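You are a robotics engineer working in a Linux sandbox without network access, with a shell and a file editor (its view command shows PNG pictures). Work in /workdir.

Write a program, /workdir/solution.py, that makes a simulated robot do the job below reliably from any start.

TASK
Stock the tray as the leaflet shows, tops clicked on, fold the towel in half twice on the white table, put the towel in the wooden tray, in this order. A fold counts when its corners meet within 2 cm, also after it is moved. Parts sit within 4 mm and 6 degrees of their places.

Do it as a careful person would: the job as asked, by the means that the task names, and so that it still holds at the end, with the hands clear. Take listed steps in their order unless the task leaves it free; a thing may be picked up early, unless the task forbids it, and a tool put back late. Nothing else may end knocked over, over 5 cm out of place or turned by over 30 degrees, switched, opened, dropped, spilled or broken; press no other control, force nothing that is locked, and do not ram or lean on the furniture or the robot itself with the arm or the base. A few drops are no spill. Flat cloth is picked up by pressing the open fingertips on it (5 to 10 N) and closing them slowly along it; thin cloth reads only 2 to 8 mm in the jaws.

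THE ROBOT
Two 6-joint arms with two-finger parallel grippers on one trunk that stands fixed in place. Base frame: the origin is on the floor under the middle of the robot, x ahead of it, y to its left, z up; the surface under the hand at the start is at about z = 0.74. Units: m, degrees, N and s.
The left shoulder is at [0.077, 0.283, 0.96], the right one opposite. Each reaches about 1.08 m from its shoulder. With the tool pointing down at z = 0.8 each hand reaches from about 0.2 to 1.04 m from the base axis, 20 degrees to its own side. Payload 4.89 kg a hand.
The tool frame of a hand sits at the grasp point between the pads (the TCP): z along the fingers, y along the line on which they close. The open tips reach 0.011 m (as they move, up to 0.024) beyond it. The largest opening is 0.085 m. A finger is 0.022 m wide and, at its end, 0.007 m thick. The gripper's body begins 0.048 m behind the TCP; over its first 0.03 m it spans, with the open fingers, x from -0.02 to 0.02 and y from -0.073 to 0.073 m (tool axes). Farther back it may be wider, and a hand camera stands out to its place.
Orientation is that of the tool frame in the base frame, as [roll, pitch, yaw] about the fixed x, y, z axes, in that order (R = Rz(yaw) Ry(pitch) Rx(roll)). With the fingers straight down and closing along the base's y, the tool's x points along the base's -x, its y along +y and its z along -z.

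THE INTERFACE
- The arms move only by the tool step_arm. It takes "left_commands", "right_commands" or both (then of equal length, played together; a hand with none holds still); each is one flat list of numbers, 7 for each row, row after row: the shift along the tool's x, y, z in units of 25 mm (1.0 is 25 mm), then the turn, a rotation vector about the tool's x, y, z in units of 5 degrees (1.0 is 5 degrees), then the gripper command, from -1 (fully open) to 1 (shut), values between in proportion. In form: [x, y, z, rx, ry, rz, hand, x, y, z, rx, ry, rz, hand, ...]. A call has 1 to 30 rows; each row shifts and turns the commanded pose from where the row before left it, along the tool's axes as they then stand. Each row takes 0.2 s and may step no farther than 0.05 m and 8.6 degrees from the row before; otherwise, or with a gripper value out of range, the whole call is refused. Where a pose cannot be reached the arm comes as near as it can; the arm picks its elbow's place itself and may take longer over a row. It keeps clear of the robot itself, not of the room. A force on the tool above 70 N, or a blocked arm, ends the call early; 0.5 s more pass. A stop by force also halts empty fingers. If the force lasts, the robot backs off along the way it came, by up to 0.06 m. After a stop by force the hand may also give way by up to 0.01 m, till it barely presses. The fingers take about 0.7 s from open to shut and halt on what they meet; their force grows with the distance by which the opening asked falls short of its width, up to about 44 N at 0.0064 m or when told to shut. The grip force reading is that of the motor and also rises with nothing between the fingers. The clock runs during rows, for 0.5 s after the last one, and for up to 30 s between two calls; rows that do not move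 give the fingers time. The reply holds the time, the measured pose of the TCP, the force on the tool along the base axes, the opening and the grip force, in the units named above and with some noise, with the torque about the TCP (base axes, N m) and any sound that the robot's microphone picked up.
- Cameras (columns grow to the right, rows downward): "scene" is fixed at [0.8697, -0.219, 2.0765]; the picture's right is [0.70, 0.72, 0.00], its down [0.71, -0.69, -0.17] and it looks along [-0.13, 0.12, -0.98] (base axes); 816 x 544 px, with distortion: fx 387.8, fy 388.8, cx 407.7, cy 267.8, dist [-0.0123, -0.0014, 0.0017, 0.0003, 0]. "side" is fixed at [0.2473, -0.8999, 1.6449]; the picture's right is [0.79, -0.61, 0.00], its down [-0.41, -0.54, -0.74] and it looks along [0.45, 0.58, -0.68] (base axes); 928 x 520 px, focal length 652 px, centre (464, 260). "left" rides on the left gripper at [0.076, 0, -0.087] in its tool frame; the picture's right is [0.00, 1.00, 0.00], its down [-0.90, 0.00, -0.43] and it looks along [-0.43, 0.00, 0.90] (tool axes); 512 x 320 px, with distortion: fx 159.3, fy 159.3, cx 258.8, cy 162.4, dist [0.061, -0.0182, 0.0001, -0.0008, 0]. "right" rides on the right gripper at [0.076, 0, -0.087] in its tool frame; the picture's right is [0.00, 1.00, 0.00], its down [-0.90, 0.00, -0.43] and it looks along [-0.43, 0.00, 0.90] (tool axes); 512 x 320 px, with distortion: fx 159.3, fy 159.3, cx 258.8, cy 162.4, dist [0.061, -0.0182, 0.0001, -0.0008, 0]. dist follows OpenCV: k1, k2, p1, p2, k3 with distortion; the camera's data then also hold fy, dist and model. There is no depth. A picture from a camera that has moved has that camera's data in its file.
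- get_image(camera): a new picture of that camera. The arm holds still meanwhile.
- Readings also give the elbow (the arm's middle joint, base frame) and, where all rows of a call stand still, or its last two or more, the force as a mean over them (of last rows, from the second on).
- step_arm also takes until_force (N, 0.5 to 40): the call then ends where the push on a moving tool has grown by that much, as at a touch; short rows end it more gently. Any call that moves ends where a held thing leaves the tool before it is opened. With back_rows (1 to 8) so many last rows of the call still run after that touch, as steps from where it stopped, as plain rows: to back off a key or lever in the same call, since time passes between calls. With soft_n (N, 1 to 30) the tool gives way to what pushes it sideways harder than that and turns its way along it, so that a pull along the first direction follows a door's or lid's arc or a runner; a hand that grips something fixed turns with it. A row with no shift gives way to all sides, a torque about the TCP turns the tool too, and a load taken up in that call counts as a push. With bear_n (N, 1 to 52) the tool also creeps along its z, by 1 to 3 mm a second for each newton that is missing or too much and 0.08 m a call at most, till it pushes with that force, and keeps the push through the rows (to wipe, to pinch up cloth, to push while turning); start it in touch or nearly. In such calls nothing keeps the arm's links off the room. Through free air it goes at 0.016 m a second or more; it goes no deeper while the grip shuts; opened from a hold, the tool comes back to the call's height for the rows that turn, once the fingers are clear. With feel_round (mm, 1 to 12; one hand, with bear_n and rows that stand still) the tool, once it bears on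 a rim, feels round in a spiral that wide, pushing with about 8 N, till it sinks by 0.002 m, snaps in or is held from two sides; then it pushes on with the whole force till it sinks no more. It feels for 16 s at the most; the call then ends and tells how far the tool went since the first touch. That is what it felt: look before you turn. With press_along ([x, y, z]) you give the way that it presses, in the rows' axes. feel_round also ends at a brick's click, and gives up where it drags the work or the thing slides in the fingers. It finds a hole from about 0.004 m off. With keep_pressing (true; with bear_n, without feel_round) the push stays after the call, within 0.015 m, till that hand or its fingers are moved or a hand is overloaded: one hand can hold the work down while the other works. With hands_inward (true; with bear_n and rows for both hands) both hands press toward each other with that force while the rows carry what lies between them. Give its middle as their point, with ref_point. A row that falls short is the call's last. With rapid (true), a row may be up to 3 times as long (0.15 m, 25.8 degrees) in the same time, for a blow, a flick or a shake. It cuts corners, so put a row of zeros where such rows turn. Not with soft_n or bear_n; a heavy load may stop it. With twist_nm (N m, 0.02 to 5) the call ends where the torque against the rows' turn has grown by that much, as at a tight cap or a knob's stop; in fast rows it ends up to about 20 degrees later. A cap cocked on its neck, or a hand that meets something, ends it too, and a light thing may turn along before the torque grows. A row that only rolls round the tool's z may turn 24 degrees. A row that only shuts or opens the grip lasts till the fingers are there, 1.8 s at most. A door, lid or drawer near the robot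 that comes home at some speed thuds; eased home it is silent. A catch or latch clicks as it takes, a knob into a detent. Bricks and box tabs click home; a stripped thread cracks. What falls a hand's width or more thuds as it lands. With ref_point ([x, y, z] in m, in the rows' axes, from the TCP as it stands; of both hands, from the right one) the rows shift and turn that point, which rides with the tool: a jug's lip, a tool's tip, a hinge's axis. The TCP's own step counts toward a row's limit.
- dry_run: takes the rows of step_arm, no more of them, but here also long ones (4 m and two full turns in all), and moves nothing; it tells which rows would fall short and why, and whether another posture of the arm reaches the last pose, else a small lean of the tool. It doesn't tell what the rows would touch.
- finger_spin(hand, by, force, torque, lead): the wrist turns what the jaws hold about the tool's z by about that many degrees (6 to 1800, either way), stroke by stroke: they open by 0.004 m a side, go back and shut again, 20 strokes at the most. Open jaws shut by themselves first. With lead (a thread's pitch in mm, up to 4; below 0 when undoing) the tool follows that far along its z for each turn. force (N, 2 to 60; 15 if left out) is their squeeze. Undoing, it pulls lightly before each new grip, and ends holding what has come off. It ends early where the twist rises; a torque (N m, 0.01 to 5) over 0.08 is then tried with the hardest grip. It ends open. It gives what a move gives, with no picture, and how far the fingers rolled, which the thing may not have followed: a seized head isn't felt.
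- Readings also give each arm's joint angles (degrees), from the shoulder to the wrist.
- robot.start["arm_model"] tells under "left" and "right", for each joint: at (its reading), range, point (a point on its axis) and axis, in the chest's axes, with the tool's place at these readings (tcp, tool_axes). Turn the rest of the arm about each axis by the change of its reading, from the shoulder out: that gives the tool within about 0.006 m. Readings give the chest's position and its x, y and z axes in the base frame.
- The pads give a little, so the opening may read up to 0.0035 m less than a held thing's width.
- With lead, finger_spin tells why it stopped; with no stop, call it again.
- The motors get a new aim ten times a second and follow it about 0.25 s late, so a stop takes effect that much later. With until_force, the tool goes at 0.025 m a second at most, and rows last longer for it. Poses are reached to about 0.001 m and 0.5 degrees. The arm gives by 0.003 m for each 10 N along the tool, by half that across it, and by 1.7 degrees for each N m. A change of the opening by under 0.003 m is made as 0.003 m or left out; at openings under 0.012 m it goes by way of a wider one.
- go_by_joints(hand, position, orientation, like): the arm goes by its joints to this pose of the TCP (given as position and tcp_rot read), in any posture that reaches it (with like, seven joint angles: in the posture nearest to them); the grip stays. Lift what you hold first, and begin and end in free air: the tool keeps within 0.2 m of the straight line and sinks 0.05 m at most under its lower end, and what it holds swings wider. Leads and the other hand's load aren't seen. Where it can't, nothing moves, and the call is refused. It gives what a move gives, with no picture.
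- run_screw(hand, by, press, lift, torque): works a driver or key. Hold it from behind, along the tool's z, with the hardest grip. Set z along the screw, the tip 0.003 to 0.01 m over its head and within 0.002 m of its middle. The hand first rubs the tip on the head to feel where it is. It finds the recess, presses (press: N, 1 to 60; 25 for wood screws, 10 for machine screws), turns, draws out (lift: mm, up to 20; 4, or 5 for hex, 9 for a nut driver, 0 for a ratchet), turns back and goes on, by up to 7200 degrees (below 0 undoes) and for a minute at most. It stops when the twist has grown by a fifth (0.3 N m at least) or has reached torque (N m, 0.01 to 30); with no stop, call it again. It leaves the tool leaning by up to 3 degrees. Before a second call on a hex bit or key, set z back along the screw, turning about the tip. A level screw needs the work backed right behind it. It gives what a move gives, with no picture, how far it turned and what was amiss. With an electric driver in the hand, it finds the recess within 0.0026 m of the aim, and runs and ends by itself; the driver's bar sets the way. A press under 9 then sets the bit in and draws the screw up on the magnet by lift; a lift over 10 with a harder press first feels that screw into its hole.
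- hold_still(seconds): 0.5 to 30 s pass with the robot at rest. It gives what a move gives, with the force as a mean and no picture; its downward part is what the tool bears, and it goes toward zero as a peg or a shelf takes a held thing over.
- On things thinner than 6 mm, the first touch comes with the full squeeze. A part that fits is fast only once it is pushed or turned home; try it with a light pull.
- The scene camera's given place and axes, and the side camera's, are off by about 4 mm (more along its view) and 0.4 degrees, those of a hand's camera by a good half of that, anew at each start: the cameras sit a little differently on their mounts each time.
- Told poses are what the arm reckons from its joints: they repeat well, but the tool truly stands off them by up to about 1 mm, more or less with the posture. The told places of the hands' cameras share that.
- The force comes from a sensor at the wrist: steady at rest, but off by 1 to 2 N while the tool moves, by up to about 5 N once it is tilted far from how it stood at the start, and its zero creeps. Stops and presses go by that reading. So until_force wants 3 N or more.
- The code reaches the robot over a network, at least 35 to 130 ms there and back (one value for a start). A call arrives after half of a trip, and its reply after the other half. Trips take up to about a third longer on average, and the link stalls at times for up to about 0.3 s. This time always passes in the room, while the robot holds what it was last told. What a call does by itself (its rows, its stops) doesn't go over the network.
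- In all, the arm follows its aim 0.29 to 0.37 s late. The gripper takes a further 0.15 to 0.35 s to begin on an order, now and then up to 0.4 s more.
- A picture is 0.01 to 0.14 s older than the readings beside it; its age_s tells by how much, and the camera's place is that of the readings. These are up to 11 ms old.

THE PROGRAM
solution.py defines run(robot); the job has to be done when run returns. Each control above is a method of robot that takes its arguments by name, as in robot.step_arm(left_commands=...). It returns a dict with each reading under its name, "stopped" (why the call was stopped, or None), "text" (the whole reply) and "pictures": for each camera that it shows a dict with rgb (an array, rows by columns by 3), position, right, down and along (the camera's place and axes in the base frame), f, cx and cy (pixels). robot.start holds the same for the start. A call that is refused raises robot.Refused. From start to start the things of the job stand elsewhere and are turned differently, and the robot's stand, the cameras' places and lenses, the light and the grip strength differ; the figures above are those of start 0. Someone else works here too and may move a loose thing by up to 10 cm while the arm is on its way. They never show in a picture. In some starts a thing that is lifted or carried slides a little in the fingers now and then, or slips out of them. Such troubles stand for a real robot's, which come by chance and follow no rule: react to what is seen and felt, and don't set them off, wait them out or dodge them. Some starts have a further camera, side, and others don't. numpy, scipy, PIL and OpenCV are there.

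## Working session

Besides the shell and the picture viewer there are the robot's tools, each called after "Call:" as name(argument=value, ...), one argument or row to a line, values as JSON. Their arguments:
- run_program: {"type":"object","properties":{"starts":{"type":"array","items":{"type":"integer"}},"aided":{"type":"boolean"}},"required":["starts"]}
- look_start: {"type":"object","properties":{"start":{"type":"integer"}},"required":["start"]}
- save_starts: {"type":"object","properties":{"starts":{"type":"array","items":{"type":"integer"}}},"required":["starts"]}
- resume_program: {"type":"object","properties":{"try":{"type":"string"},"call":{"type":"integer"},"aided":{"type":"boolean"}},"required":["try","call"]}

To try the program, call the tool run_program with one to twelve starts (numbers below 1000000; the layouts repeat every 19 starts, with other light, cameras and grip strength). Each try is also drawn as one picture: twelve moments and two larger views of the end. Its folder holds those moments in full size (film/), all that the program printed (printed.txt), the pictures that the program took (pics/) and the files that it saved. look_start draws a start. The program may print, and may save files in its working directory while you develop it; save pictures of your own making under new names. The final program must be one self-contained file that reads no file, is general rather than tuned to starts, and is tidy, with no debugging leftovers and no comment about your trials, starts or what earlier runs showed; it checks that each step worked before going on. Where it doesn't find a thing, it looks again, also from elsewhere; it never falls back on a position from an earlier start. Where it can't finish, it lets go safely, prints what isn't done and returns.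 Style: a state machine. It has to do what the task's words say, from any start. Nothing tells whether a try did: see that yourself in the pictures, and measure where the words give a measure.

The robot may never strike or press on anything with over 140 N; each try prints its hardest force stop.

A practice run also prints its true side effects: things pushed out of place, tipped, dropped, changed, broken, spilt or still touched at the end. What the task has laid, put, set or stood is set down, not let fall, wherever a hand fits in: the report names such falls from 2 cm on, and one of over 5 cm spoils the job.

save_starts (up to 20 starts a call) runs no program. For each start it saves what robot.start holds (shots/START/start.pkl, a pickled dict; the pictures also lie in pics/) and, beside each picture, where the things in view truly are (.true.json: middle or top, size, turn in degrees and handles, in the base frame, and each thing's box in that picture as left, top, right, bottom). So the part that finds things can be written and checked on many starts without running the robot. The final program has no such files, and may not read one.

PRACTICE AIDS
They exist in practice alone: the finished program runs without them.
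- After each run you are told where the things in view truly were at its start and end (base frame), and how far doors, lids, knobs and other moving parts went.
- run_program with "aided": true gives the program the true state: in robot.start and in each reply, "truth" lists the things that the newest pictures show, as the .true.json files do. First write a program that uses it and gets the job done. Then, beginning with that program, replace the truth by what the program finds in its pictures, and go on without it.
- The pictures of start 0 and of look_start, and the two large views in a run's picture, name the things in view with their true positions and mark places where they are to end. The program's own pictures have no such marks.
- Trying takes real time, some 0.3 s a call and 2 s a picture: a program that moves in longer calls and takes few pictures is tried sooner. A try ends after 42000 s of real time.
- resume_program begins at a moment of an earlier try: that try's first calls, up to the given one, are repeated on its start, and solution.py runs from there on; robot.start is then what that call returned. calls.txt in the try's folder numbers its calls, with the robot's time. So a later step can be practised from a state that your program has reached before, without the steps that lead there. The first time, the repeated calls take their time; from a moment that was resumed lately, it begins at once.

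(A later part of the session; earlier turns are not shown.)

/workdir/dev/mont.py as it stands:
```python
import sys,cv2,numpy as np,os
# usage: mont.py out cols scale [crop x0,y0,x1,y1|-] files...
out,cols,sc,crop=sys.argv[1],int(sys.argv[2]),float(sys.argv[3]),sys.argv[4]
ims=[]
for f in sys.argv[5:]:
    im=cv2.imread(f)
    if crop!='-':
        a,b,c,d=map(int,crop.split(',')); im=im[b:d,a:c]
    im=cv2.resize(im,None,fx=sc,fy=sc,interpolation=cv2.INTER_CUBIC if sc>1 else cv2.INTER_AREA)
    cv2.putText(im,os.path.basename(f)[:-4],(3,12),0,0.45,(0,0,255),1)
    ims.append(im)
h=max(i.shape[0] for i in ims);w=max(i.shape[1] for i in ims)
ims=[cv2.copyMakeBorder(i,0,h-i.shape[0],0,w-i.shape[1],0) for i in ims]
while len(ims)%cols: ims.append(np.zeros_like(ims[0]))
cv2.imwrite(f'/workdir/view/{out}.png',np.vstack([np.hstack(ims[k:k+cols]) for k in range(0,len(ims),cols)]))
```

View /workdir/view/a.png

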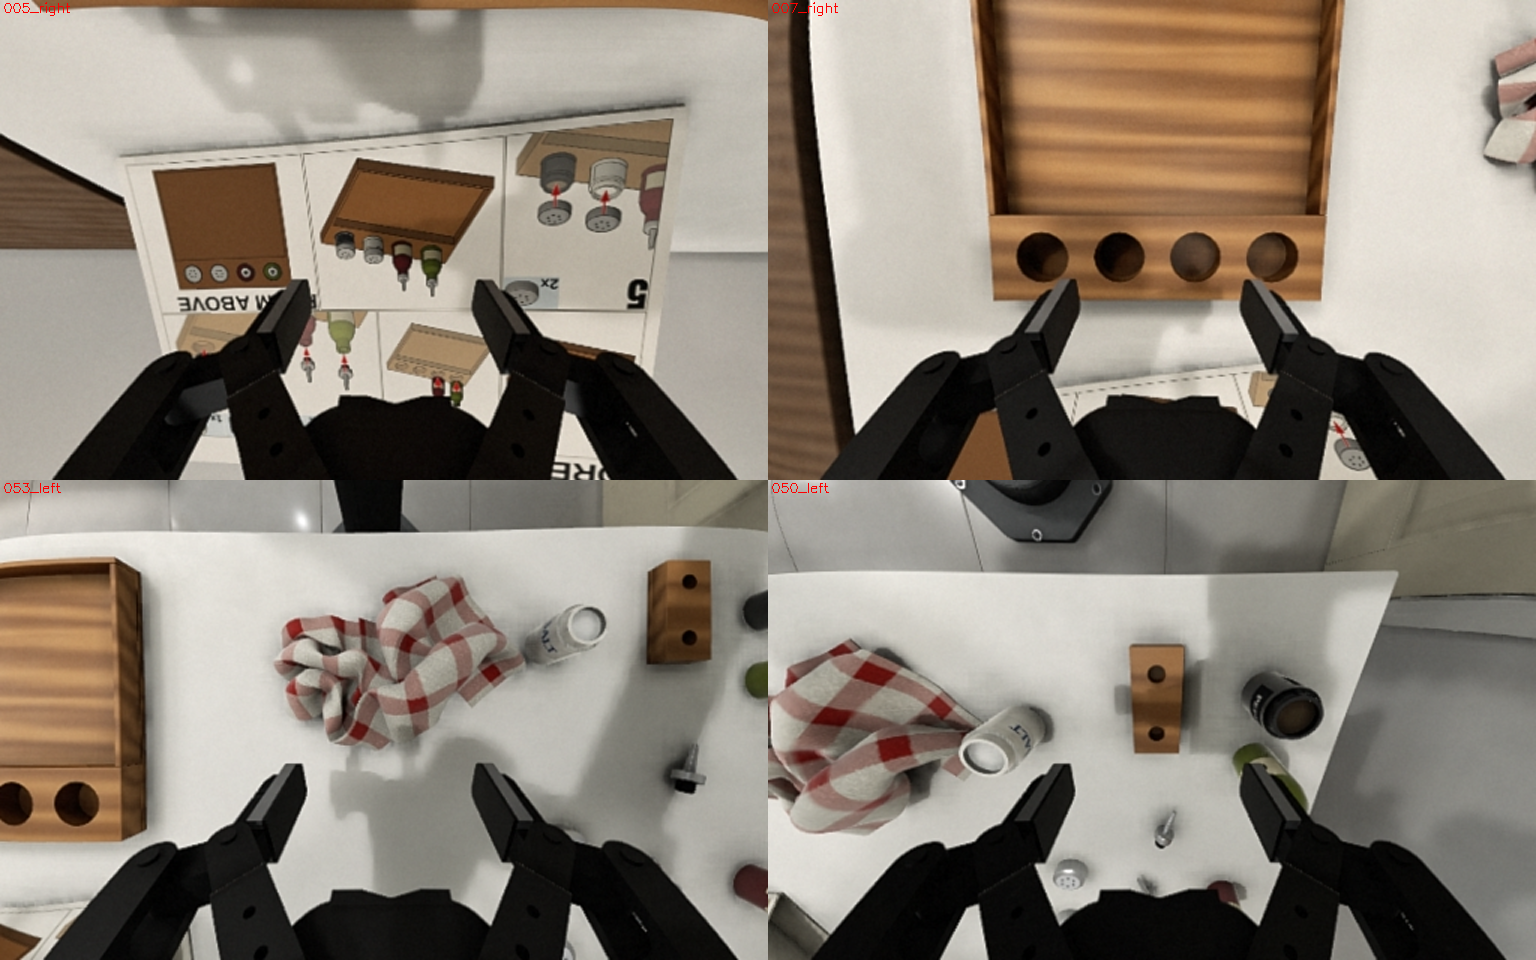

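View /workdir/view/b.png

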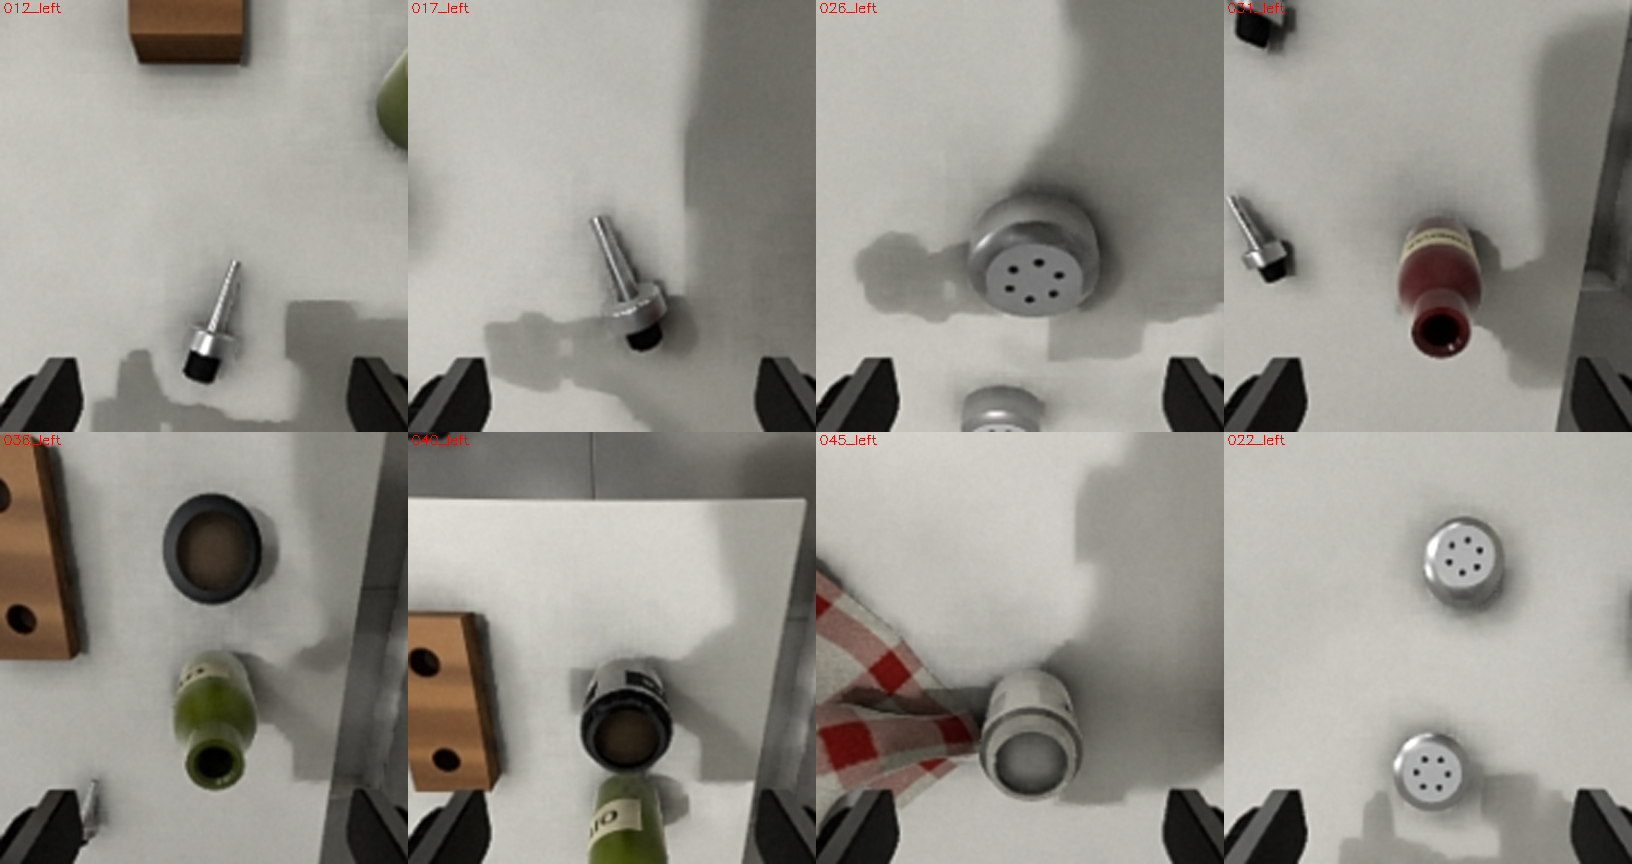

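```bash
cd /workdir
cat > dev/lib.py <<'EOF'
import numpy as np
from scipy.spatial.transform import Rotation, Slerp

TABLE_Z = 0.74
HANDS = ("left", "right")
SIDE = {"left": 1.0, "right": -1.0}
OTHER = {"left": "right", "right": "left"}
UP = np.array([0.0, 0.0, 1.0])
OPEN = 0.085


def unit(v):
    v = np.asarray(v, float)
    return v / np.linalg.norm(v)


def heading(deg):
    return np.array([np.cos(np.radians(deg)), np.sin(np.radians(deg)), 0.0])


def turn(axis, deg):
    return Rotation.from_rotvec(unit(axis) * np.radians(deg)).as_matrix()


def tool(yaw=0.0, pitch=0.0, roll=0.0):
    """Fingers down, closing along y; pitch swings the fingers forward, roll to the left."""
    return turn(UP, yaw) @ turn([0, 1, 0], -pitch) @ turn([1, 0, 0], roll) @ np.diag([-1.0, 1.0, -1.0])


def at(xy, z):
    return np.array([xy[0], xy[1], z], float)


def angle_between(a, b):
    return np.degrees(Rotation.from_matrix(a.T @ b).magnitude())


def arm_posture(hand, p, R):
    """Joint angles (degrees) and the points shoulder, elbow, wrist 1, 2, 3; None if out of reach."""
    s = SIDE[hand]
    base = np.array([0.06, 0.42 * s, 0.96])
    w3 = p - 0.242 * R[:, 2]
    d = w3 - base
    r = np.hypot(d[0], d[1])
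    if r < 0.2:
        return None
    azimuth = np.arctan2(d[1], d[0]) + s * np.arcsin(0.134 / r)
    u = np.array([np.cos(azimuth), np.sin(azimuth), 0.0])
    n = np.array([-u[1], u[0], 0.0])
    a5 = np.cross(R[:, 2], n)
    if np.linalg.norm(a5) < 1e-3:
        return None
    a5 = unit(a5)
    w2 = w3 - 0.1 * a5
    x, z = (w2 - base) @ u, w2[2] - base[2]
    c = (x * x + z * z - 0.425 ** 2 - 0.392 ** 2) / (2 * 0.425 * 0.392)
    if abs(c) > 1:
        return None
    q3 = np.arccos(c)
    q2 = np.arctan2(x, z) - np.arctan2(0.392 * np.sin(q3), 0.425 + 0.392 * c)
    q4 = q2 + q3 + np.arctan2(a5[2], a5 @ u)
    q5 = np.arccos(np.clip(-s * R[:, 2] @ n, -1, 1))
    q6 = s * np.arctan2(R[:, 1] @ a5, -R[:, 0] @ a5)
    q = np.degrees([-s * azimuth, q2, q3, q4, q5, q6])
    elbow = base + 0.425 * (np.sin(q2) * u + np.cos(q2) * UP)
    return q, np.array([base - 0.138 * s * n, elbow, w2 + 0.127 * s * n, w2, w3])


def sweep(start, waypoints, count):
    """count poses, evenly spaced in effort, from start through the waypoints."""
    poses = [start] + list(waypoints)
    marks = np.cumsum([0.0] + [effort(a, b) + 1e-9 for a, b in zip(poses, poses[1:])])
    ts = np.minimum(np.linspace(0, marks[-1], count + 1)[1:], marks[-1])
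    ps = np.array([p for p, _ in poses])
    turns = Slerp(marks, Rotation.from_matrix([R for _, R in poses]))(ts).as_matrix()
    return [(np.array([np.interp(t, marks, ps[:, k]) for k in range(3)]), R) for t, R in zip(ts, turns)]


def effort(a, b):
    """The number of full-speed rows between two poses."""
    return max(np.linalg.norm(b[0] - a[0]) / 0.048, angle_between(a[1], b[1]) / 8.3)


class Rig:
    def __init__(self, robot):
        self.robot = robot
        self.reply = robot.start
        self.aim = {h: self.pose(h) for h in HANDS}
        self.opening = {h: OPEN if self.width(h) > 0.08 else 0.0 for h in HANDS}
        self.truth = robot.start.get('truth')

    def pose(self, hand):
        R = Rotation.from_euler("xyz", self.reply[hand + "_tcp_rot"], degrees=True).as_matrix()
        return np.array(self.reply[hand + "_position"], float), R

    def width(self, hand):
        return self.reply[hand + "_width"]

    def force(self, hand):
        return np.array(self.reply.get(hand + "_mean force", self.reply[hand + "_contact_force"]))

    def play(self, paths, openings=None, **options):
        """Runs one pose a row for each hand in paths. Returns why it was stopped, or None."""
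        rows = {}
        for hand, path in paths.items():
            widths = np.broadcast_to((openings or {}).get(hand, self.opening[hand]), len(path))
            p0, R0 = self.aim[hand]
            rows[hand] = []
            for (p, R), w in zip(path, widths):
                shift = R0.T @ (p - p0) / 0.025
                spin = Rotation.from_matrix(R0.T @ R).as_rotvec(degrees=True) / 5
                rows[hand].append([*shift, *spin, np.clip(1 - 2 * w / OPEN, -1, 1)])
                p0, R0 = p, R
            self.aim[hand], self.opening[hand] = path[-1], float(widths[-1])
        count = len(next(iter(rows.values())))
        for k in range(0, count, 30):
            commands = {h + "_commands": np.ravel(r[k:k + 30]).tolist() for h, r in rows.items()}
            self.reply = self.robot.step_arm(**commands, **options)
            if self.reply["stopped"]:
                break
        for hand in paths:
            off = np.linalg.norm(self.pose(hand)[0] - self.aim[hand][0])
            if self.reply["stopped"] or "bear_n" in options or off > 0.01:
                self.aim[hand] = self.pose(hand)
        return self.reply["stopped"]

    def move(self, goals, pace=1.0, openings=None, rest=0, **options):
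        """goals: for each hand a list of poses to pass through. pace: share of the top speed."""
        need = max(sum(effort(a, b) for a, b in zip([self.aim[h]] + g, g)) for h, g in goals.items())
        count = max(1, int(np.ceil(need / pace)))
        paths = {h: sweep(self.aim[h], g, count) + [g[-1]] * rest for h, g in goals.items()}
        return self.play(paths, openings, **options)

    def go(self, hand, *poses, opening=None, **options):
        openings = None if opening is None else {hand: opening}
        return self.move({hand: list(poses)}, openings=openings, **options)

    def grip(self, hand, opening, rows=1, **options):
        widths = np.linspace(min(self.width(hand), OPEN), opening, rows + 1)[1:]
        return self.play({hand: [self.aim[hand]] * rows}, {hand: widths}, **options)

    def wait(self, seconds=0.5):
        self.reply = self.robot.hold_still(seconds=seconds)

    def look(self, camera):
        r = self.robot.get_image(camera=camera)
        self.truth = r.get('truth')
        return r["pictures"][camera]

    def say(self, label, *hands):
        r = self.reply
        for h in hands:
            print(f"{r['time']:.1f} {label} {h} p {r[h+'_position']} aim {np.round(self.aim[h][0],4)} rot {r[h+'_tcp_rot']} F {r[h+'_contact_force']} w {r[h+'_width']} g {r[h+'_grasp_force']} q {r[h+'_joint angles']} {r['stopped']}", flush=True)
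        extra = [l for l in r['text'].split('\n') if not l.startswith(('left_', 'right_', 'chest', 'time')) and 'joints allow' not in l]
        if extra: print('    ', extra)
EOF
python3 -c "
import sys; sys.path.insert(0,'dev')
from lib import *
for h,p,e,q in [('left',[0.6461, 0.3592, 1.0614],[179.9, 0.0, 180.0],[-7.2, 12.0, 0.0, 88.6, 100.6, 90.1, -7.2]),('right',[0.6203, -0.3593, 1.0005],[-179.9, 20.0, -179.7],[-8.9, 3.5, 0.0, 115.6, 138.8, 86.9, -8.7]),('left',[0.6256, 0.043, 0.9013],[-179.7, -24.8, 179.4],[19.4, 42.5, 0.0, 64.2, 83.2, 82.0, 17.2])]:
    R=Rotation.from_euler('xyz',e,degrees=True).as_matrix()
    print(arm_posture(h,np.array(p),R)[0].round(1),q)
"
```

```text
[ -7.2  12.   88.6 100.6  90.1   7.2] [-7.2, 12.0, 0.0, 88.6, 100.6, 90.1, -7.2]
[ -8.9   3.4 115.6 138.8  87.    8.7] [-8.9, 3.5, 0.0, 115.6, 138.8, 86.9, -8.7]
[ 19.4  42.5  64.2  83.1  82.  -17.2] [19.4, 42.5, 0.0, 64.2, 83.2, 82.0, 17.2]
```

```bash
cd /workdir; sed -i 's/q6 = s \* np.arctan2/q6 = -s * np.arctan2/' dev/lib.py; cat > solution.py <<'EOF'
import sys; sys.path.insert(0,'/workdir/dev')
from lib import *
import time
def towel(rig):
    for t in rig.truth:
        if t['name']=='towel': return t
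def run(robot):
    t0=time.time()
    rig=Rig(robot)
    tw=towel(rig)
    c=np.array(tw['own_corners'][0]); m=np.array(tw['centre'])
    d=unit((m-c)*[1,1,0])
    yaw=np.degrees(np.arctan2(d[1],d[0]))
    yaw=(yaw+90)%180-90
    p=c+0.025*d
    R=tool(yaw)
    rig.move({'right':[(at(p,0.85),R),(at(p,0.80),R)],'left':[(np.array([0.45,0.45,1.15]),tool(0,20))]},openings={'right':0.04})
    rig.say('above','right'); rig.wait(); rig.say('wait','right')
    rig.look('right')
    rig.go('right',(at(p,0.775),R)); rig.say('low','right')
    rig.go('right',(at(p,0.745),R),pace=0.1,until_force=5); rig.say('touch','right')
    rig.grip('right',0.0,rows=10,bear_n=7); rig.say('pinch','right')
    rig.look('right')
    q=rig.aim['right'][0]
    rig.go('right',(q+[0,0,0.05],R),pace=0.4); rig.say('lift','right')
    rig.look('right')
    rig.go('right',(at(m,1.0),tool(20,20)),(at(m+[-0.03,0,0],1.40),tool(30,70))); rig.say('up','right')
    rig.wait(1.5)
    rig.look('side'); print(towel(rig))
    rig.look('scene'); print(towel(rig))
    rig.go('left',(at(m+[-0.2,0.2,0],1.0),tool(-45,70))); rig.say('look','left')
    rig.look('left'); print(towel(rig))
    rig.wait(2)
    rig.look('left'); print(towel(rig))
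    print(time.time()-t0)
EOF
```

```text
(no output)
```

Call:
run_program(
  starts=[3,5,13],
  aided=true,
)

```text
start 3: the program ran to its end; ended at 27 s after 17 calls; force stops 0; side effects: class towel is still touched; picture: runs/003_start3/film.png
truly, at the start (base frame, m): oil cruet middle [0.581, 0.152, 0.791], turned 176.0 degrees; vinegar cruet middle [0.51, 0.206, 0.791], turned -77.0 degrees; salt shaker middle [0.926, 0.135, 0.77], turned -90.0 degrees; pepper shaker middle [0.507, 0.385, 0.77], turned 2.0 degrees; pourer middle [0.601, 0.436, 0.75], turned 146.0 degrees; pourer middle [0.438, 0.206, 0.75], turned -179.0 degrees; shaker top middle [0.816, 0.172, 0.748], turned 141.0 degrees; shaker top middle [0.816, 0.328, 0.748], turned 159.0 degrees; towel middle [0.581, -0.039, 0.763], its own corners [[0.563, -0.152, 0.741], [0.649, -0.088, 0.741], [0.644, 0.097, 0.769], [0.516, -0.048, 0.743]], 23% lying open; white table top [0.784, -0.12, 0.74], turned -90.0 degrees; wooden tray top [0.585, -0.415, 0.746], turned -90.0 degrees; pourer holder middle [0.534, 0.295, 0.75], turned -90.0 degrees; wooden tray middle [0.619, -0.415, 0.753], turned -90.0 degrees; leaflet middle [0.91, -0.223, 0.873], turned -90.0 degrees
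truly, at the end (base frame, m): oil cruet middle [0.581, 0.152, 0.791], turned 176.0 degrees; vinegar cruet middle [0.51, 0.206, 0.791], turned -77.0 degrees; salt shaker middle [0.926, 0.135, 0.77], turned -90.0 degrees; pepper shaker middle [0.507, 0.385, 0.77], turned 2.0 degrees; pourer middle [0.601, 0.436, 0.75], turned 146.0 degrees; pourer middle [0.438, 0.206, 0.75], turned -179.0 degrees; shaker top middle [0.816, 0.172, 0.748], turned 141.0 degrees; shaker top middle [0.816, 0.328, 0.748], turned 159.0 degrees; towel middle [0.6, -0.005, 1.237], its own corners [[0.55, -0.034, 1.368], [0.596, -0.008, 1.302], [0.636, -0.047, 0.999], [0.573, -0.017, 1.044]], 9% lying open; white table top [0.784, -0.12, 0.74], turned -90.0 degrees; wooden tray top [0.585, -0.415, 0.746], turned -90.0 degrees; pourer holder middle [0.534, 0.295, 0.75], turned -90.0 degrees
16.8, 32.7, 0.0, 109.6, 142.5, 90.0, -64.2] stopped in row 5 (right hand): the force on the tool changed by as much as was asked; the commanded pose now lies on the row's line, as far along as the tool got
     ["stopped in row 5 (right hand): the force on the tool changed by as much as was asked; the commanded pose now lies on the row's line, as far along as the tool got"]
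14.7 pinch right p [0.5675, -0.1268, 0.7686] aim [ 0.5675 -0.1268  0.7686] rot [-179.9, 0.3, -99.1] F [0.2, 0.3, 6.2] w 0.0048 g 5.1 q [16.7, 32.5, 0.0, 109.5, 142.1, 89.8, -64.2] None
16.0 lift right p [0.567, -0.1271, 0.8168] aim [ 0.5675 -0.1268  0.8186] rot [179.8, -0.5, -99.1] F [0.1, -0.1, -0.2] w 0.0048 g 5.1 q [16.9, 27.4, 0.0, 107.8, 134.7, 90.3, -63.9] None
20.2 up right p [0.5511, -0.0366, 1.3982] aim [ 0.551 -0.039  1.4  ] rot [-178.6, 69.7, -148.7] F [-0.8, -0.6, -3.6] w 0.0048 g 4.4 q [23.1, -6.8, 0.0, 95.8, 158.6, 83.7, -2.9] None
{'name': 'towel', 'centre': [0.6, -0.005, 1.237], 'corners': [[0.541, -0.025, 1.214], [0.636, -0.046, 0.999], [0.651, 0.053, 1.039], [0.586, 0.072, 1.053]], 'top_z': 1.419, 'own_corners': [[0.55, -0.034, 1.368], [0.596, -0.008, 1.302], [0.636, -0.046, 0.999], [0.574, -0.019, 1.044]], 'lies_open': 0.09}
{'name': 'towel', 'centre': [0.6, -0.004, 1.237], 'corners': [[0.541, -0.025, 1.214], [0.635, -0.044, 0.999], [0.649, 0.055, 1.039], [0.584, 0.073, 1.054]], 'top_z': 1.419, 'own_corners': [[0.55, -0.034, 1.368], [0.596, -0.007, 1.302], [0.635, -0.044, 0.999], [0.575, -0.018, 1.044]], 'lies_open': 0.09}
24.5 look left p [0.3978, 0.2358, 1.0378] aim [0.3978 0.2358 1.0378] rot [-173.0, 57.2, 152.0] F [-0.2, -1.7, 1.7] w 0.0853 g 0.1 q [-26.5, -50.4, 0.0, 158.4, 143.6, 41.4, -41.8] None
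     ["left hand out of reach, approached as far as the arm can: row 7 (row 7: the arm would meet the robot's body; short by 0.042 m and 8.0 degrees)"]
{'name': 'towel', 'centre': [0.6, -0.005, 1.237], 'corners': [[0.551, -0.041, 1.182], [0.635, -0.046, 0.999], [0.649, 0.053, 1.038], [0.585, 0.074, 1.054]], 'top_z': 1.419, 'own_corners': [[0.55, -0.034, 1.368], [0.596, -0.008, 1.302], [0.635, -0.046, 0.999], [0.573, -0.016, 1.043]], 'lies_open': 0.09}
{'name': 'towel', 'centre': [0.6, -0.005, 1.237], 'corners': [[0.551, -0.042, 1.182], [0.636, -0.047, 0.999], [0.649, 0.053, 1.038], [0.585, 0.074, 1.054]], 'top_z': 1.419, 'own_corners': [[0.55, -0.034, 1.368], [0.596, -0.008, 1.302], [0.636, -0.047, 0.999], [0.573, -0.017, 1.044]], 'lies_open': 0.09}
187.10821294784546

start 5: the program ran to its end; ended at 24 s after 17 calls; force stops 0; side effects: class towel is still touched; picture: runs/003_start5/film.png
truly, at the start (base frame, m): oil cruet middle [0.769, 0.565, 0.791], turned -82.0 degrees; vinegar cruet middle [0.589, 0.377, 0.791], turned 71.0 degrees; salt shaker middle [1.025, 0.258, 0.77], turned 67.0 degrees; pepper shaker middle [0.83, 0.358, 0.77], turned -9.0 degrees; pourer middle [0.616, 0.203, 0.75], turned -146.0 degrees; pourer middle [0.616, 0.545, 0.75], turned -176.0 degrees; shaker top middle [0.928, 0.443, 0.748], turned 96.0 degrees; shaker top middle [0.717, 0.346, 0.748], turned -67.0 degrees; towel middle [0.797, 0.125, 0.761], its own corners [[0.777, 0.0, 0.741], [0.854, 0.068, 0.741], [0.861, 0.256, 0.769], [0.767, 0.119, 0.749]], 23% lying open; white table top [0.884, 0.03, 0.74], turned -90.0 degrees; wooden tray top [0.685, -0.265, 0.746], turned -90.0 degrees; pourer holder middle [0.634, 0.445, 0.75], turned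 -90.0 degrees; wooden tray middle [0.719, -0.265, 0.753], turned -90.0 degrees
truly, at the end (base frame, m): oil cruet middle [0.769, 0.565, 0.791], turned -82.0 degrees; vinegar cruet middle [0.589, 0.377, 0.791], turned 71.0 degrees; salt shaker middle [1.025, 0.258, 0.77], turned 67.0 degrees; pepper shaker middle [0.83, 0.358, 0.77], turned -9.0 degrees; pourer middle [0.616, 0.203, 0.75], turned -146.0 degrees; pourer middle [0.616, 0.545, 0.75], turned -176.0 degrees; shaker top middle [0.928, 0.443, 0.748], turned 96.0 degrees; shaker top middle [0.717, 0.346, 0.748], turned -67.0 degrees; towel middle [0.809, 0.158, 1.256], its own corners [[0.78, 0.135, 1.359], [0.799, 0.169, 1.321], [0.847, 0.094, 1.024], [0.765, 0.19, 1.061]], 11% lying open; white table top [0.884, 0.03, 0.74], turned -90.0 degrees; wooden tray top [0.685, -0.265, 0.746], turned -90.0 degrees; pourer holder middle [0.634, 0.445, 0.75], turned -90.0 degrees
 0.7] w 0.0403 g 0.0 q [22.5, 61.3, 0.0, 50.7, 112.0, 89.9, -58.1] None
6.7 touch right p [0.7818, 0.0248, 0.765] aim [0.7818 0.0248 0.765 ] rot [-180.0, 0.1, -99.4] F [-0.4, -0.2, 2.3] w 0.0403 g 0.1 q [22.5, 62.1, 0.0, 50.8, 112.9, 89.9, -58.1] stopped in row 5 (right hand): the force on the tool changed by as much as was asked; the commanded pose now lies on the row's line, as far along as the tool got
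     ["stopped in row 5 (right hand): the force on the tool changed by as much as was asked; the commanded pose now lies on the row's line, as far along as the tool got"]
11.0 pinch right p [0.7817, 0.0248, 0.768] aim [0.7817 0.0248 0.768 ] rot [180.0, 0.3, -99.1] F [-0.5, -0.3, 6.7] w 0.0047 g 28.9 q [22.5, 61.8, 0.0, 50.9, 112.8, 89.7, -58.4] None
12.4 lift right p [0.7808, 0.0252, 0.8146] aim [0.7817 0.0248 0.818 ] rot [179.7, -0.3, -99.1] F [-0.2, 0.3, 0.2] w 0.0047 g 29.0 q [22.6, 59.2, 0.0, 48.7, 107.4, 90.1, -58.2] None
16.7 up right p [0.7671, 0.1283, 1.3956] aim [0.767 0.125 1.4  ] rot [-179.4, 70.0, -149.8] F [-0.6, 2.1, 0.7] w 0.0047 g 28.4 q [29.0, 34.0, 0.0, 45.4, 149.3, 89.5, -0.4] None
{'name': 'towel', 'centre': [0.808, 0.158, 1.256], 'corners': [[0.75, 0.185, 1.334], [0.786, 0.086, 1.156], [0.845, 0.093, 1.024], [0.841, 0.242, 1.096]], 'top_z': 1.43, 'own_corners': [[0.78, 0.135, 1.359], [0.798, 0.169, 1.32], [0.845, 0.093, 1.024], [0.762, 0.185, 1.061]], 'lies_open': 0.11}
{'name': 'towel', 'centre': [0.807, 0.158, 1.256], 'corners': [[0.75, 0.185, 1.334], [0.786, 0.087, 1.156], [0.844, 0.093, 1.024], [0.839, 0.242, 1.096]], 'top_z': 1.43, 'own_corners': [[0.78, 0.135, 1.359], [0.798, 0.169, 1.32], [0.844, 0.093, 1.024], [0.76, 0.185, 1.061]], 'lies_open': 0.11}
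21.4 look left p [0.5965, 0.3248, 0.9992] aim [0.597 0.325 1.   ] rot [-179.5, 69.8, 135.6] F [2.7, 2.2, 0.2] w 0.0853 g 0.2 q [-30.4, 12.8, 0.0, 139.8, 187.1, 24.8, -52.7] None
{'name': 'towel', 'centre': [0.809, 0.159, 1.256], 'corners': [[0.75, 0.184, 1.334], [0.78, 0.092, 1.173], [0.848, 0.096, 1.024], [0.846, 0.244, 1.098]], 'top_z': 1.431, 'own_corners': [[0.78, 0.135, 1.359], [0.799, 0.169, 1.32], [0.848, 0.096, 1.024], [0.764, 0.193, 1.062]], 'lies_open': 0.11}
{'name': 'towel', 'centre': [0.809, 0.158, 1.256], 'corners': [[0.75, 0.184, 1.334], [0.779, 0.092, 1.173], [0.847, 0.094, 1.024], [0.846, 0.243, 1.097]], 'top_z': 1.431, 'own_corners': [[0.78, 0.135, 1.359], [0.799, 0.169, 1.321], [0.847, 0.094, 1.024], [0.765, 0.19, 1.062]], 'lies_open': 0.11}
158.45432043075562

start 13: the program ran to its end; ended at 24 s after 17 calls; force stops 0; side effects: class towel is still touched; picture: runs/003_start13/film.png
truly, at the start (base frame, m): oil cruet middle [0.64, 0.241, 0.791], turned -150.0 degrees; vinegar cruet middle [0.511, 0.408, 0.791], turned -176.0 degrees; salt shaker middle [0.524, 0.155, 0.77], turned -132.0 degrees; pepper shaker middle [0.557, 0.476, 0.77], turned -7.0 degrees; pourer middle [0.741, 0.31, 0.75], turned -28.0 degrees; pourer middle [0.495, 0.269, 0.75], turned 141.0 degrees; shaker top middle [0.822, 0.216, 0.748], turned 176.0 degrees; shaker top middle [0.886, 0.333, 0.748], turned -61.0 degrees; towel middle [0.724, 0.015, 0.761], its own corners [[0.698, -0.106, 0.741], [0.778, -0.045, 0.741], [0.828, 0.138, 0.741], [0.634, 0.072, 0.759]], 27% lying open; white table top [0.834, -0.07, 0.74], turned -90.0 degrees; wooden tray top [0.635, -0.365, 0.746], turned -90.0 degrees; pourer holder middle [0.584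, 0.345, 0.75], turned -90.0 degrees; wooden tray middle [0.669, -0.365, 0.753], turned -90.0 degrees
truly, at the end (base frame, m): oil cruet middle [0.64, 0.241, 0.791], turned -150.0 degrees; vinegar cruet middle [0.511, 0.408, 0.791], turned -176.0 degrees; salt shaker middle [0.524, 0.155, 0.77], turned -132.0 degrees; pepper shaker middle [0.557, 0.476, 0.77], turned -7.0 degrees; pourer middle [0.741, 0.31, 0.75], turned -28.0 degrees; pourer middle [0.495, 0.269, 0.75], turned 141.0 degrees; shaker top middle [0.822, 0.216, 0.748], turned 176.0 degrees; shaker top middle [0.886, 0.333, 0.748], turned -61.0 degrees; towel middle [0.738, 0.017, 1.281], its own corners [[0.699, 0.018, 1.354], [0.735, 0.004, 1.297], [0.791, -0.027, 1.055], [0.692, 0.04, 1.114]], 10% lying open; white table top [0.834, -0.07, 0.74], turned -90.0 degrees; wooden tray top [0.635, -0.365, 0.746], turned -90.0 degrees; pourer holder middle [0.584, 0.345, 0.75], turned -90.0 degrees
[17.1, 45.7, 0.0, 82.1, 128.0, 89.9, -60.6] None
6.5 touch right p [0.7036, -0.081, 0.7655] aim [ 0.7036 -0.081   0.7655] rot [-179.8, 0.2, -102.3] F [-0.7, -0.2, 2.1] w 0.0401 g 0.1 q [17.1, 46.5, 0.0, 82.3, 129.0, 89.9, -60.5] stopped in row 5 (right hand): the force on the tool changed by as much as was asked; the commanded pose now lies on the row's line, as far along as the tool got
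     ["stopped in row 5 (right hand): the force on the tool changed by as much as was asked; the commanded pose now lies on the row's line, as far along as the tool got"]
10.7 pinch right p [0.7039, -0.0811, 0.7687] aim [ 0.7039 -0.0811  0.7687] rot [-179.9, -0.1, -102.3] F [0.9, -0.4, 6.1] w 0.0044 g 31.5 q [17.2, 46.4, 0.0, 81.9, 128.3, 90.2, -60.5] None
12.1 lift right p [0.7031, -0.0817, 0.8157] aim [ 0.7039 -0.0811  0.8187] rot [179.8, 0.2, -101.9] F [-0.4, 0.0, 0.0] w 0.0044 g 31.4 q [17.0, 42.5, 0.0, 80.9, 123.3, 89.7, -61.1] None
16.9 up right p [0.6936, 0.0132, 1.3963] aim [0.694 0.015 1.4  ] rot [180.0, 70.0, -149.8] F [0.1, 0.5, 0.2] w 0.0041 g 31.9 q [21.8, 13.3, 0.0, 75.0, 158.1, 82.0, -2.9] None
{'name': 'towel', 'centre': [0.737, 0.016, 1.281], 'corners': [[0.683, 0.005, 1.223], [0.73, -0.052, 1.146], [0.811, 0.027, 1.09], [0.758, 0.091, 1.116]], 'top_z': 1.441, 'own_corners': [[0.699, 0.017, 1.354], [0.734, 0.003, 1.297], [0.788, -0.029, 1.055], [0.692, 0.04, 1.114]], 'lies_open': 0.1}
{'name': 'towel', 'centre': [0.737, 0.016, 1.281], 'corners': [[0.683, 0.005, 1.222], [0.731, -0.052, 1.146], [0.811, 0.028, 1.09], [0.757, 0.091, 1.116]], 'top_z': 1.441, 'own_corners': [[0.699, 0.017, 1.354], [0.734, 0.004, 1.297], [0.789, -0.028, 1.055], [0.691, 0.039, 1.114]], 'lies_open': 0.1}
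21.4 look left p [0.5241, 0.2142, 1.0003] aim [0.524 0.215 1.   ] rot [179.8, 69.7, 135.1] F [1.4, 1.1, -1.8] w 0.0853 g 0.0 q [-17.3, 11.7, 0.0, 149.3, 212.7, 34.1, -33.2] None
{'name': 'towel', 'centre': [0.737, 0.017, 1.281], 'corners': [[0.684, 0.005, 1.222], [0.731, -0.05, 1.145], [0.812, 0.031, 1.09], [0.756, 0.092, 1.116]], 'top_z': 1.44, 'own_corners': [[0.699, 0.017, 1.353], [0.735, 0.003, 1.297], [0.791, -0.027, 1.055], [0.692, 0.039, 1.114]], 'lies_open': 0.1}
{'name': 'towel', 'centre': [0.738, 0.017, 1.281], 'corners': [[0.684, 0.005, 1.223], [0.732, -0.051, 1.146], [0.812, 0.03, 1.09], [0.756, 0.092, 1.116]], 'top_z': 1.441, 'own_corners': [[0.699, 0.018, 1.354], [0.735, 0.004, 1.297], [0.79, -0.027, 1.055], [0.692, 0.04, 1.114]], 'lies_open': 0.1}
183.57854199409485
```

```bash
cd /workdir; ls runs; cat runs/*_start3/printed.txt | cut -c1-330; ls -l --time-style=full-iso runs/*/solution.py runs/*/film.png
```

```text
002_start0
003_start13
003_start3
003_start5
2.9 above right p [0.5671, -0.1272, 0.7989] aim [ 0.5669 -0.1273  0.8   ] rot [180.0, 0.0, -98.9] F [0.8, 0.3, 0.1] w 0.0401 g 0.0 q [16.8, 29.1, 0.0, 108.7, 137.8, 90.0, -64.3] None
4.0 wait right p [0.5671, -0.1274, 0.7992] aim [ 0.5669 -0.1273  0.8   ] rot [-179.9, 0.0, -99.0] F [0.5, 0.1, 0.1] w 0.0401 g 0.1 q [16.8, 29.0, 0.0, 108.7, 137.9, 90.0, -64.2] None
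4.9 low right p [0.5674, -0.1274, 0.7748] aim [ 0.5669 -0.1273  0.775 ] rot [-179.9, 0.0, -99.0] F [0.6, 0.3, 0.8] w 0.0401 g 0.1 q [16.8, 31.7, 0.0, 109.3, 141.1, 90.0, -64.2] None
6.4 touch right p [0.5672, -0.1274, 0.7653] aim [ 0.5672 -0.1274  0.7653] rot [-179.8, 0.1, -99.0] F [-0.7, -0.1, 3.5] w 0.0401 g 0.1 q [16.8, 32.7, 0.0, 109.6, 142.5, 90.0, -64.2] stopped in row 5 (right hand): the force on the tool changed by as much as was asked; the commanded pose now lies on the row's line, as far along as 
     ["stopped in row 5 (right hand): the force on the tool changed by as much as was asked; the commanded pose now lies on the row's line, as far along as the tool got"]
14.7 pinch right p [0.5675, -0.1268, 0.7686] aim [ 0.5675 -0.1268  0.7686] rot [-179.9, 0.3, -99.1] F [0.2, 0.3, 6.2] w 0.0048 g 5.1 q [16.7, 32.5, 0.0, 109.5, 142.1, 89.8, -64.2] None
16.0 lift right p [0.567, -0.1271, 0.8168] aim [ 0.5675 -0.1268  0.8186] rot [179.8, -0.5, -99.1] F [0.1, -0.1, -0.2] w 0.0048 g 5.1 q [16.9, 27.4, 0.0, 107.8, 134.7, 90.3, -63.9] None
20.2 up right p [0.5511, -0.0366, 1.3982] aim [ 0.551 -0.039  1.4  ] rot [-178.6, 69.7, -148.7] F [-0.8, -0.6, -3.6] w 0.0048 g 4.4 q [23.1, -6.8, 0.0, 95.8, 158.6, 83.7, -2.9] None
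{'name': 'towel', 'centre': [0.6, -0.005, 1.237], 'corners': [[0.541, -0.025, 1.214], [0.636, -0.046, 0.999], [0.651, 0.053, 1.039], [0.586, 0.072, 1.053]], 'top_z': 1.419, 'own_corners': [[0.55, -0.034, 1.368], [0.596, -0.008, 1.302], [0.636, -0.046, 0.999], [0.574, -0.019, 1.044]], 'lies_open': 0.09}
{'name': 'towel', 'centre': [0.6, -0.004, 1.237], 'corners': [[0.541, -0.025, 1.214], [0.635, -0.044, 0.999], [0.649, 0.055, 1.039], [0.584, 0.073, 1.054]], 'top_z': 1.419, 'own_corners': [[0.55, -0.034, 1.368], [0.596, -0.007, 1.302], [0.635, -0.044, 0.999], [0.575, -0.018, 1.044]], 'lies_open': 0.09}
24.5 look left p [0.3978, 0.2358, 1.0378] aim [0.3978 0.2358 1.0378] rot [-173.0, 57.2, 152.0] F [-0.2, -1.7, 1.7] w 0.0853 g 0.1 q [-26.5, -50.4, 0.0, 158.4, 143.6, 41.4, -41.8] None
     ["left hand out of reach, approached as far as the arm can: row 7 (row 7: the arm would meet the robot's body; short by 0.042 m and 8.0 degrees)"]
{'name': 'towel', 'centre': [0.6, -0.005, 1.237], 'corners': [[0.551, -0.041, 1.182], [0.635, -0.046, 0.999], [0.649, 0.053, 1.038], [0.585, 0.074, 1.054]], 'top_z': 1.419, 'own_corners': [[0.55, -0.034, 1.368], [0.596, -0.008, 1.302], [0.635, -0.046, 0.999], [0.573, -0.016, 1.043]], 'lies_open': 0.09}
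{'name': 'towel', 'centre': [0.6, -0.005, 1.237], 'corners': [[0.551, -0.042, 1.182], [0.636, -0.047, 0.999], [0.649, 0.053, 1.038], [0.585, 0.074, 1.054]], 'top_z': 1.419, 'own_corners': [[0.55, -0.034, 1.368], [0.596, -0.008, 1.302], [0.636, -0.047, 0.999], [0.573, -0.017, 1.044]], 'lies_open': 0.09}
187.10821294784546
-rw-r--r-- 1 agent agent 1352686 1970-01-01 00:00:00.000000000 +0000 runs/002_start0/film.png
-rw-r--r-- 1 agent agent    2675 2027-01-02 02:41:40.324912582 +0000 runs/002_start0/solution.py
-rw-r--r-- 1 agent agent 1199373 1970-01-01 00:00:00.000000000 +0000 runs/003_start13/film.png
-rw-r--r-- 1 agent agent    1393 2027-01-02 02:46:14.124034708 +0000 runs/003_start13/solution.py
-rw-r--r-- 1 agent agent  991204 1970-01-01 00:00:00.000000000 +0000 runs/003_start3/film.png
-rw-r--r-- 1 agent agent    1393 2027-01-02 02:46:13.911520526 +0000 runs/003_start3/solution.py
-rw-r--r-- 1 agent agent 1173358 1970-01-01 00:00:00.000000000 +0000 runs/003_start5/film.png
-rw-r--r-- 1 agent agent    1393 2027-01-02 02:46:13.738526363 +0000 runs/003_start5/solution.py
```

```bash
cd /workdir; ls runs/003_start13/pics runs/003_start13/film | tr '\n' ' '; P=runs/003_start13/pics; python3 dev/mont.py a 3 1 - $P/*_right.png $P/*_left.png; python3 dev/mont.py b 3 0.65 - runs/003_start*/pics/0[1-9]*_side.png runs/003_start*/pics/0[1-9]*_scene.png
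```

```text
runs/003_start13/film: 00_0s.png 01_6s.png 02_6s.png 03_12s.png 04_12s.png 05_19s.png 06_19s.png 07_19s.png 08_19s.png 09_24s.png 10_24s.png 11_24s.png  runs/003_start13/pics: 000_left.json 000_left.png 000_right.json 000_right.png 000_scene.json 000_scene.png 000_side.json 000_side.png 003_right.json 003_right.png 008_right.json 008_right.png 011_right.json 011_right.png 015_side.json 015_side.png 016_scene.json 016_scene.png 018_left.json 018_left.png 020_left.json 020_left.png 
```

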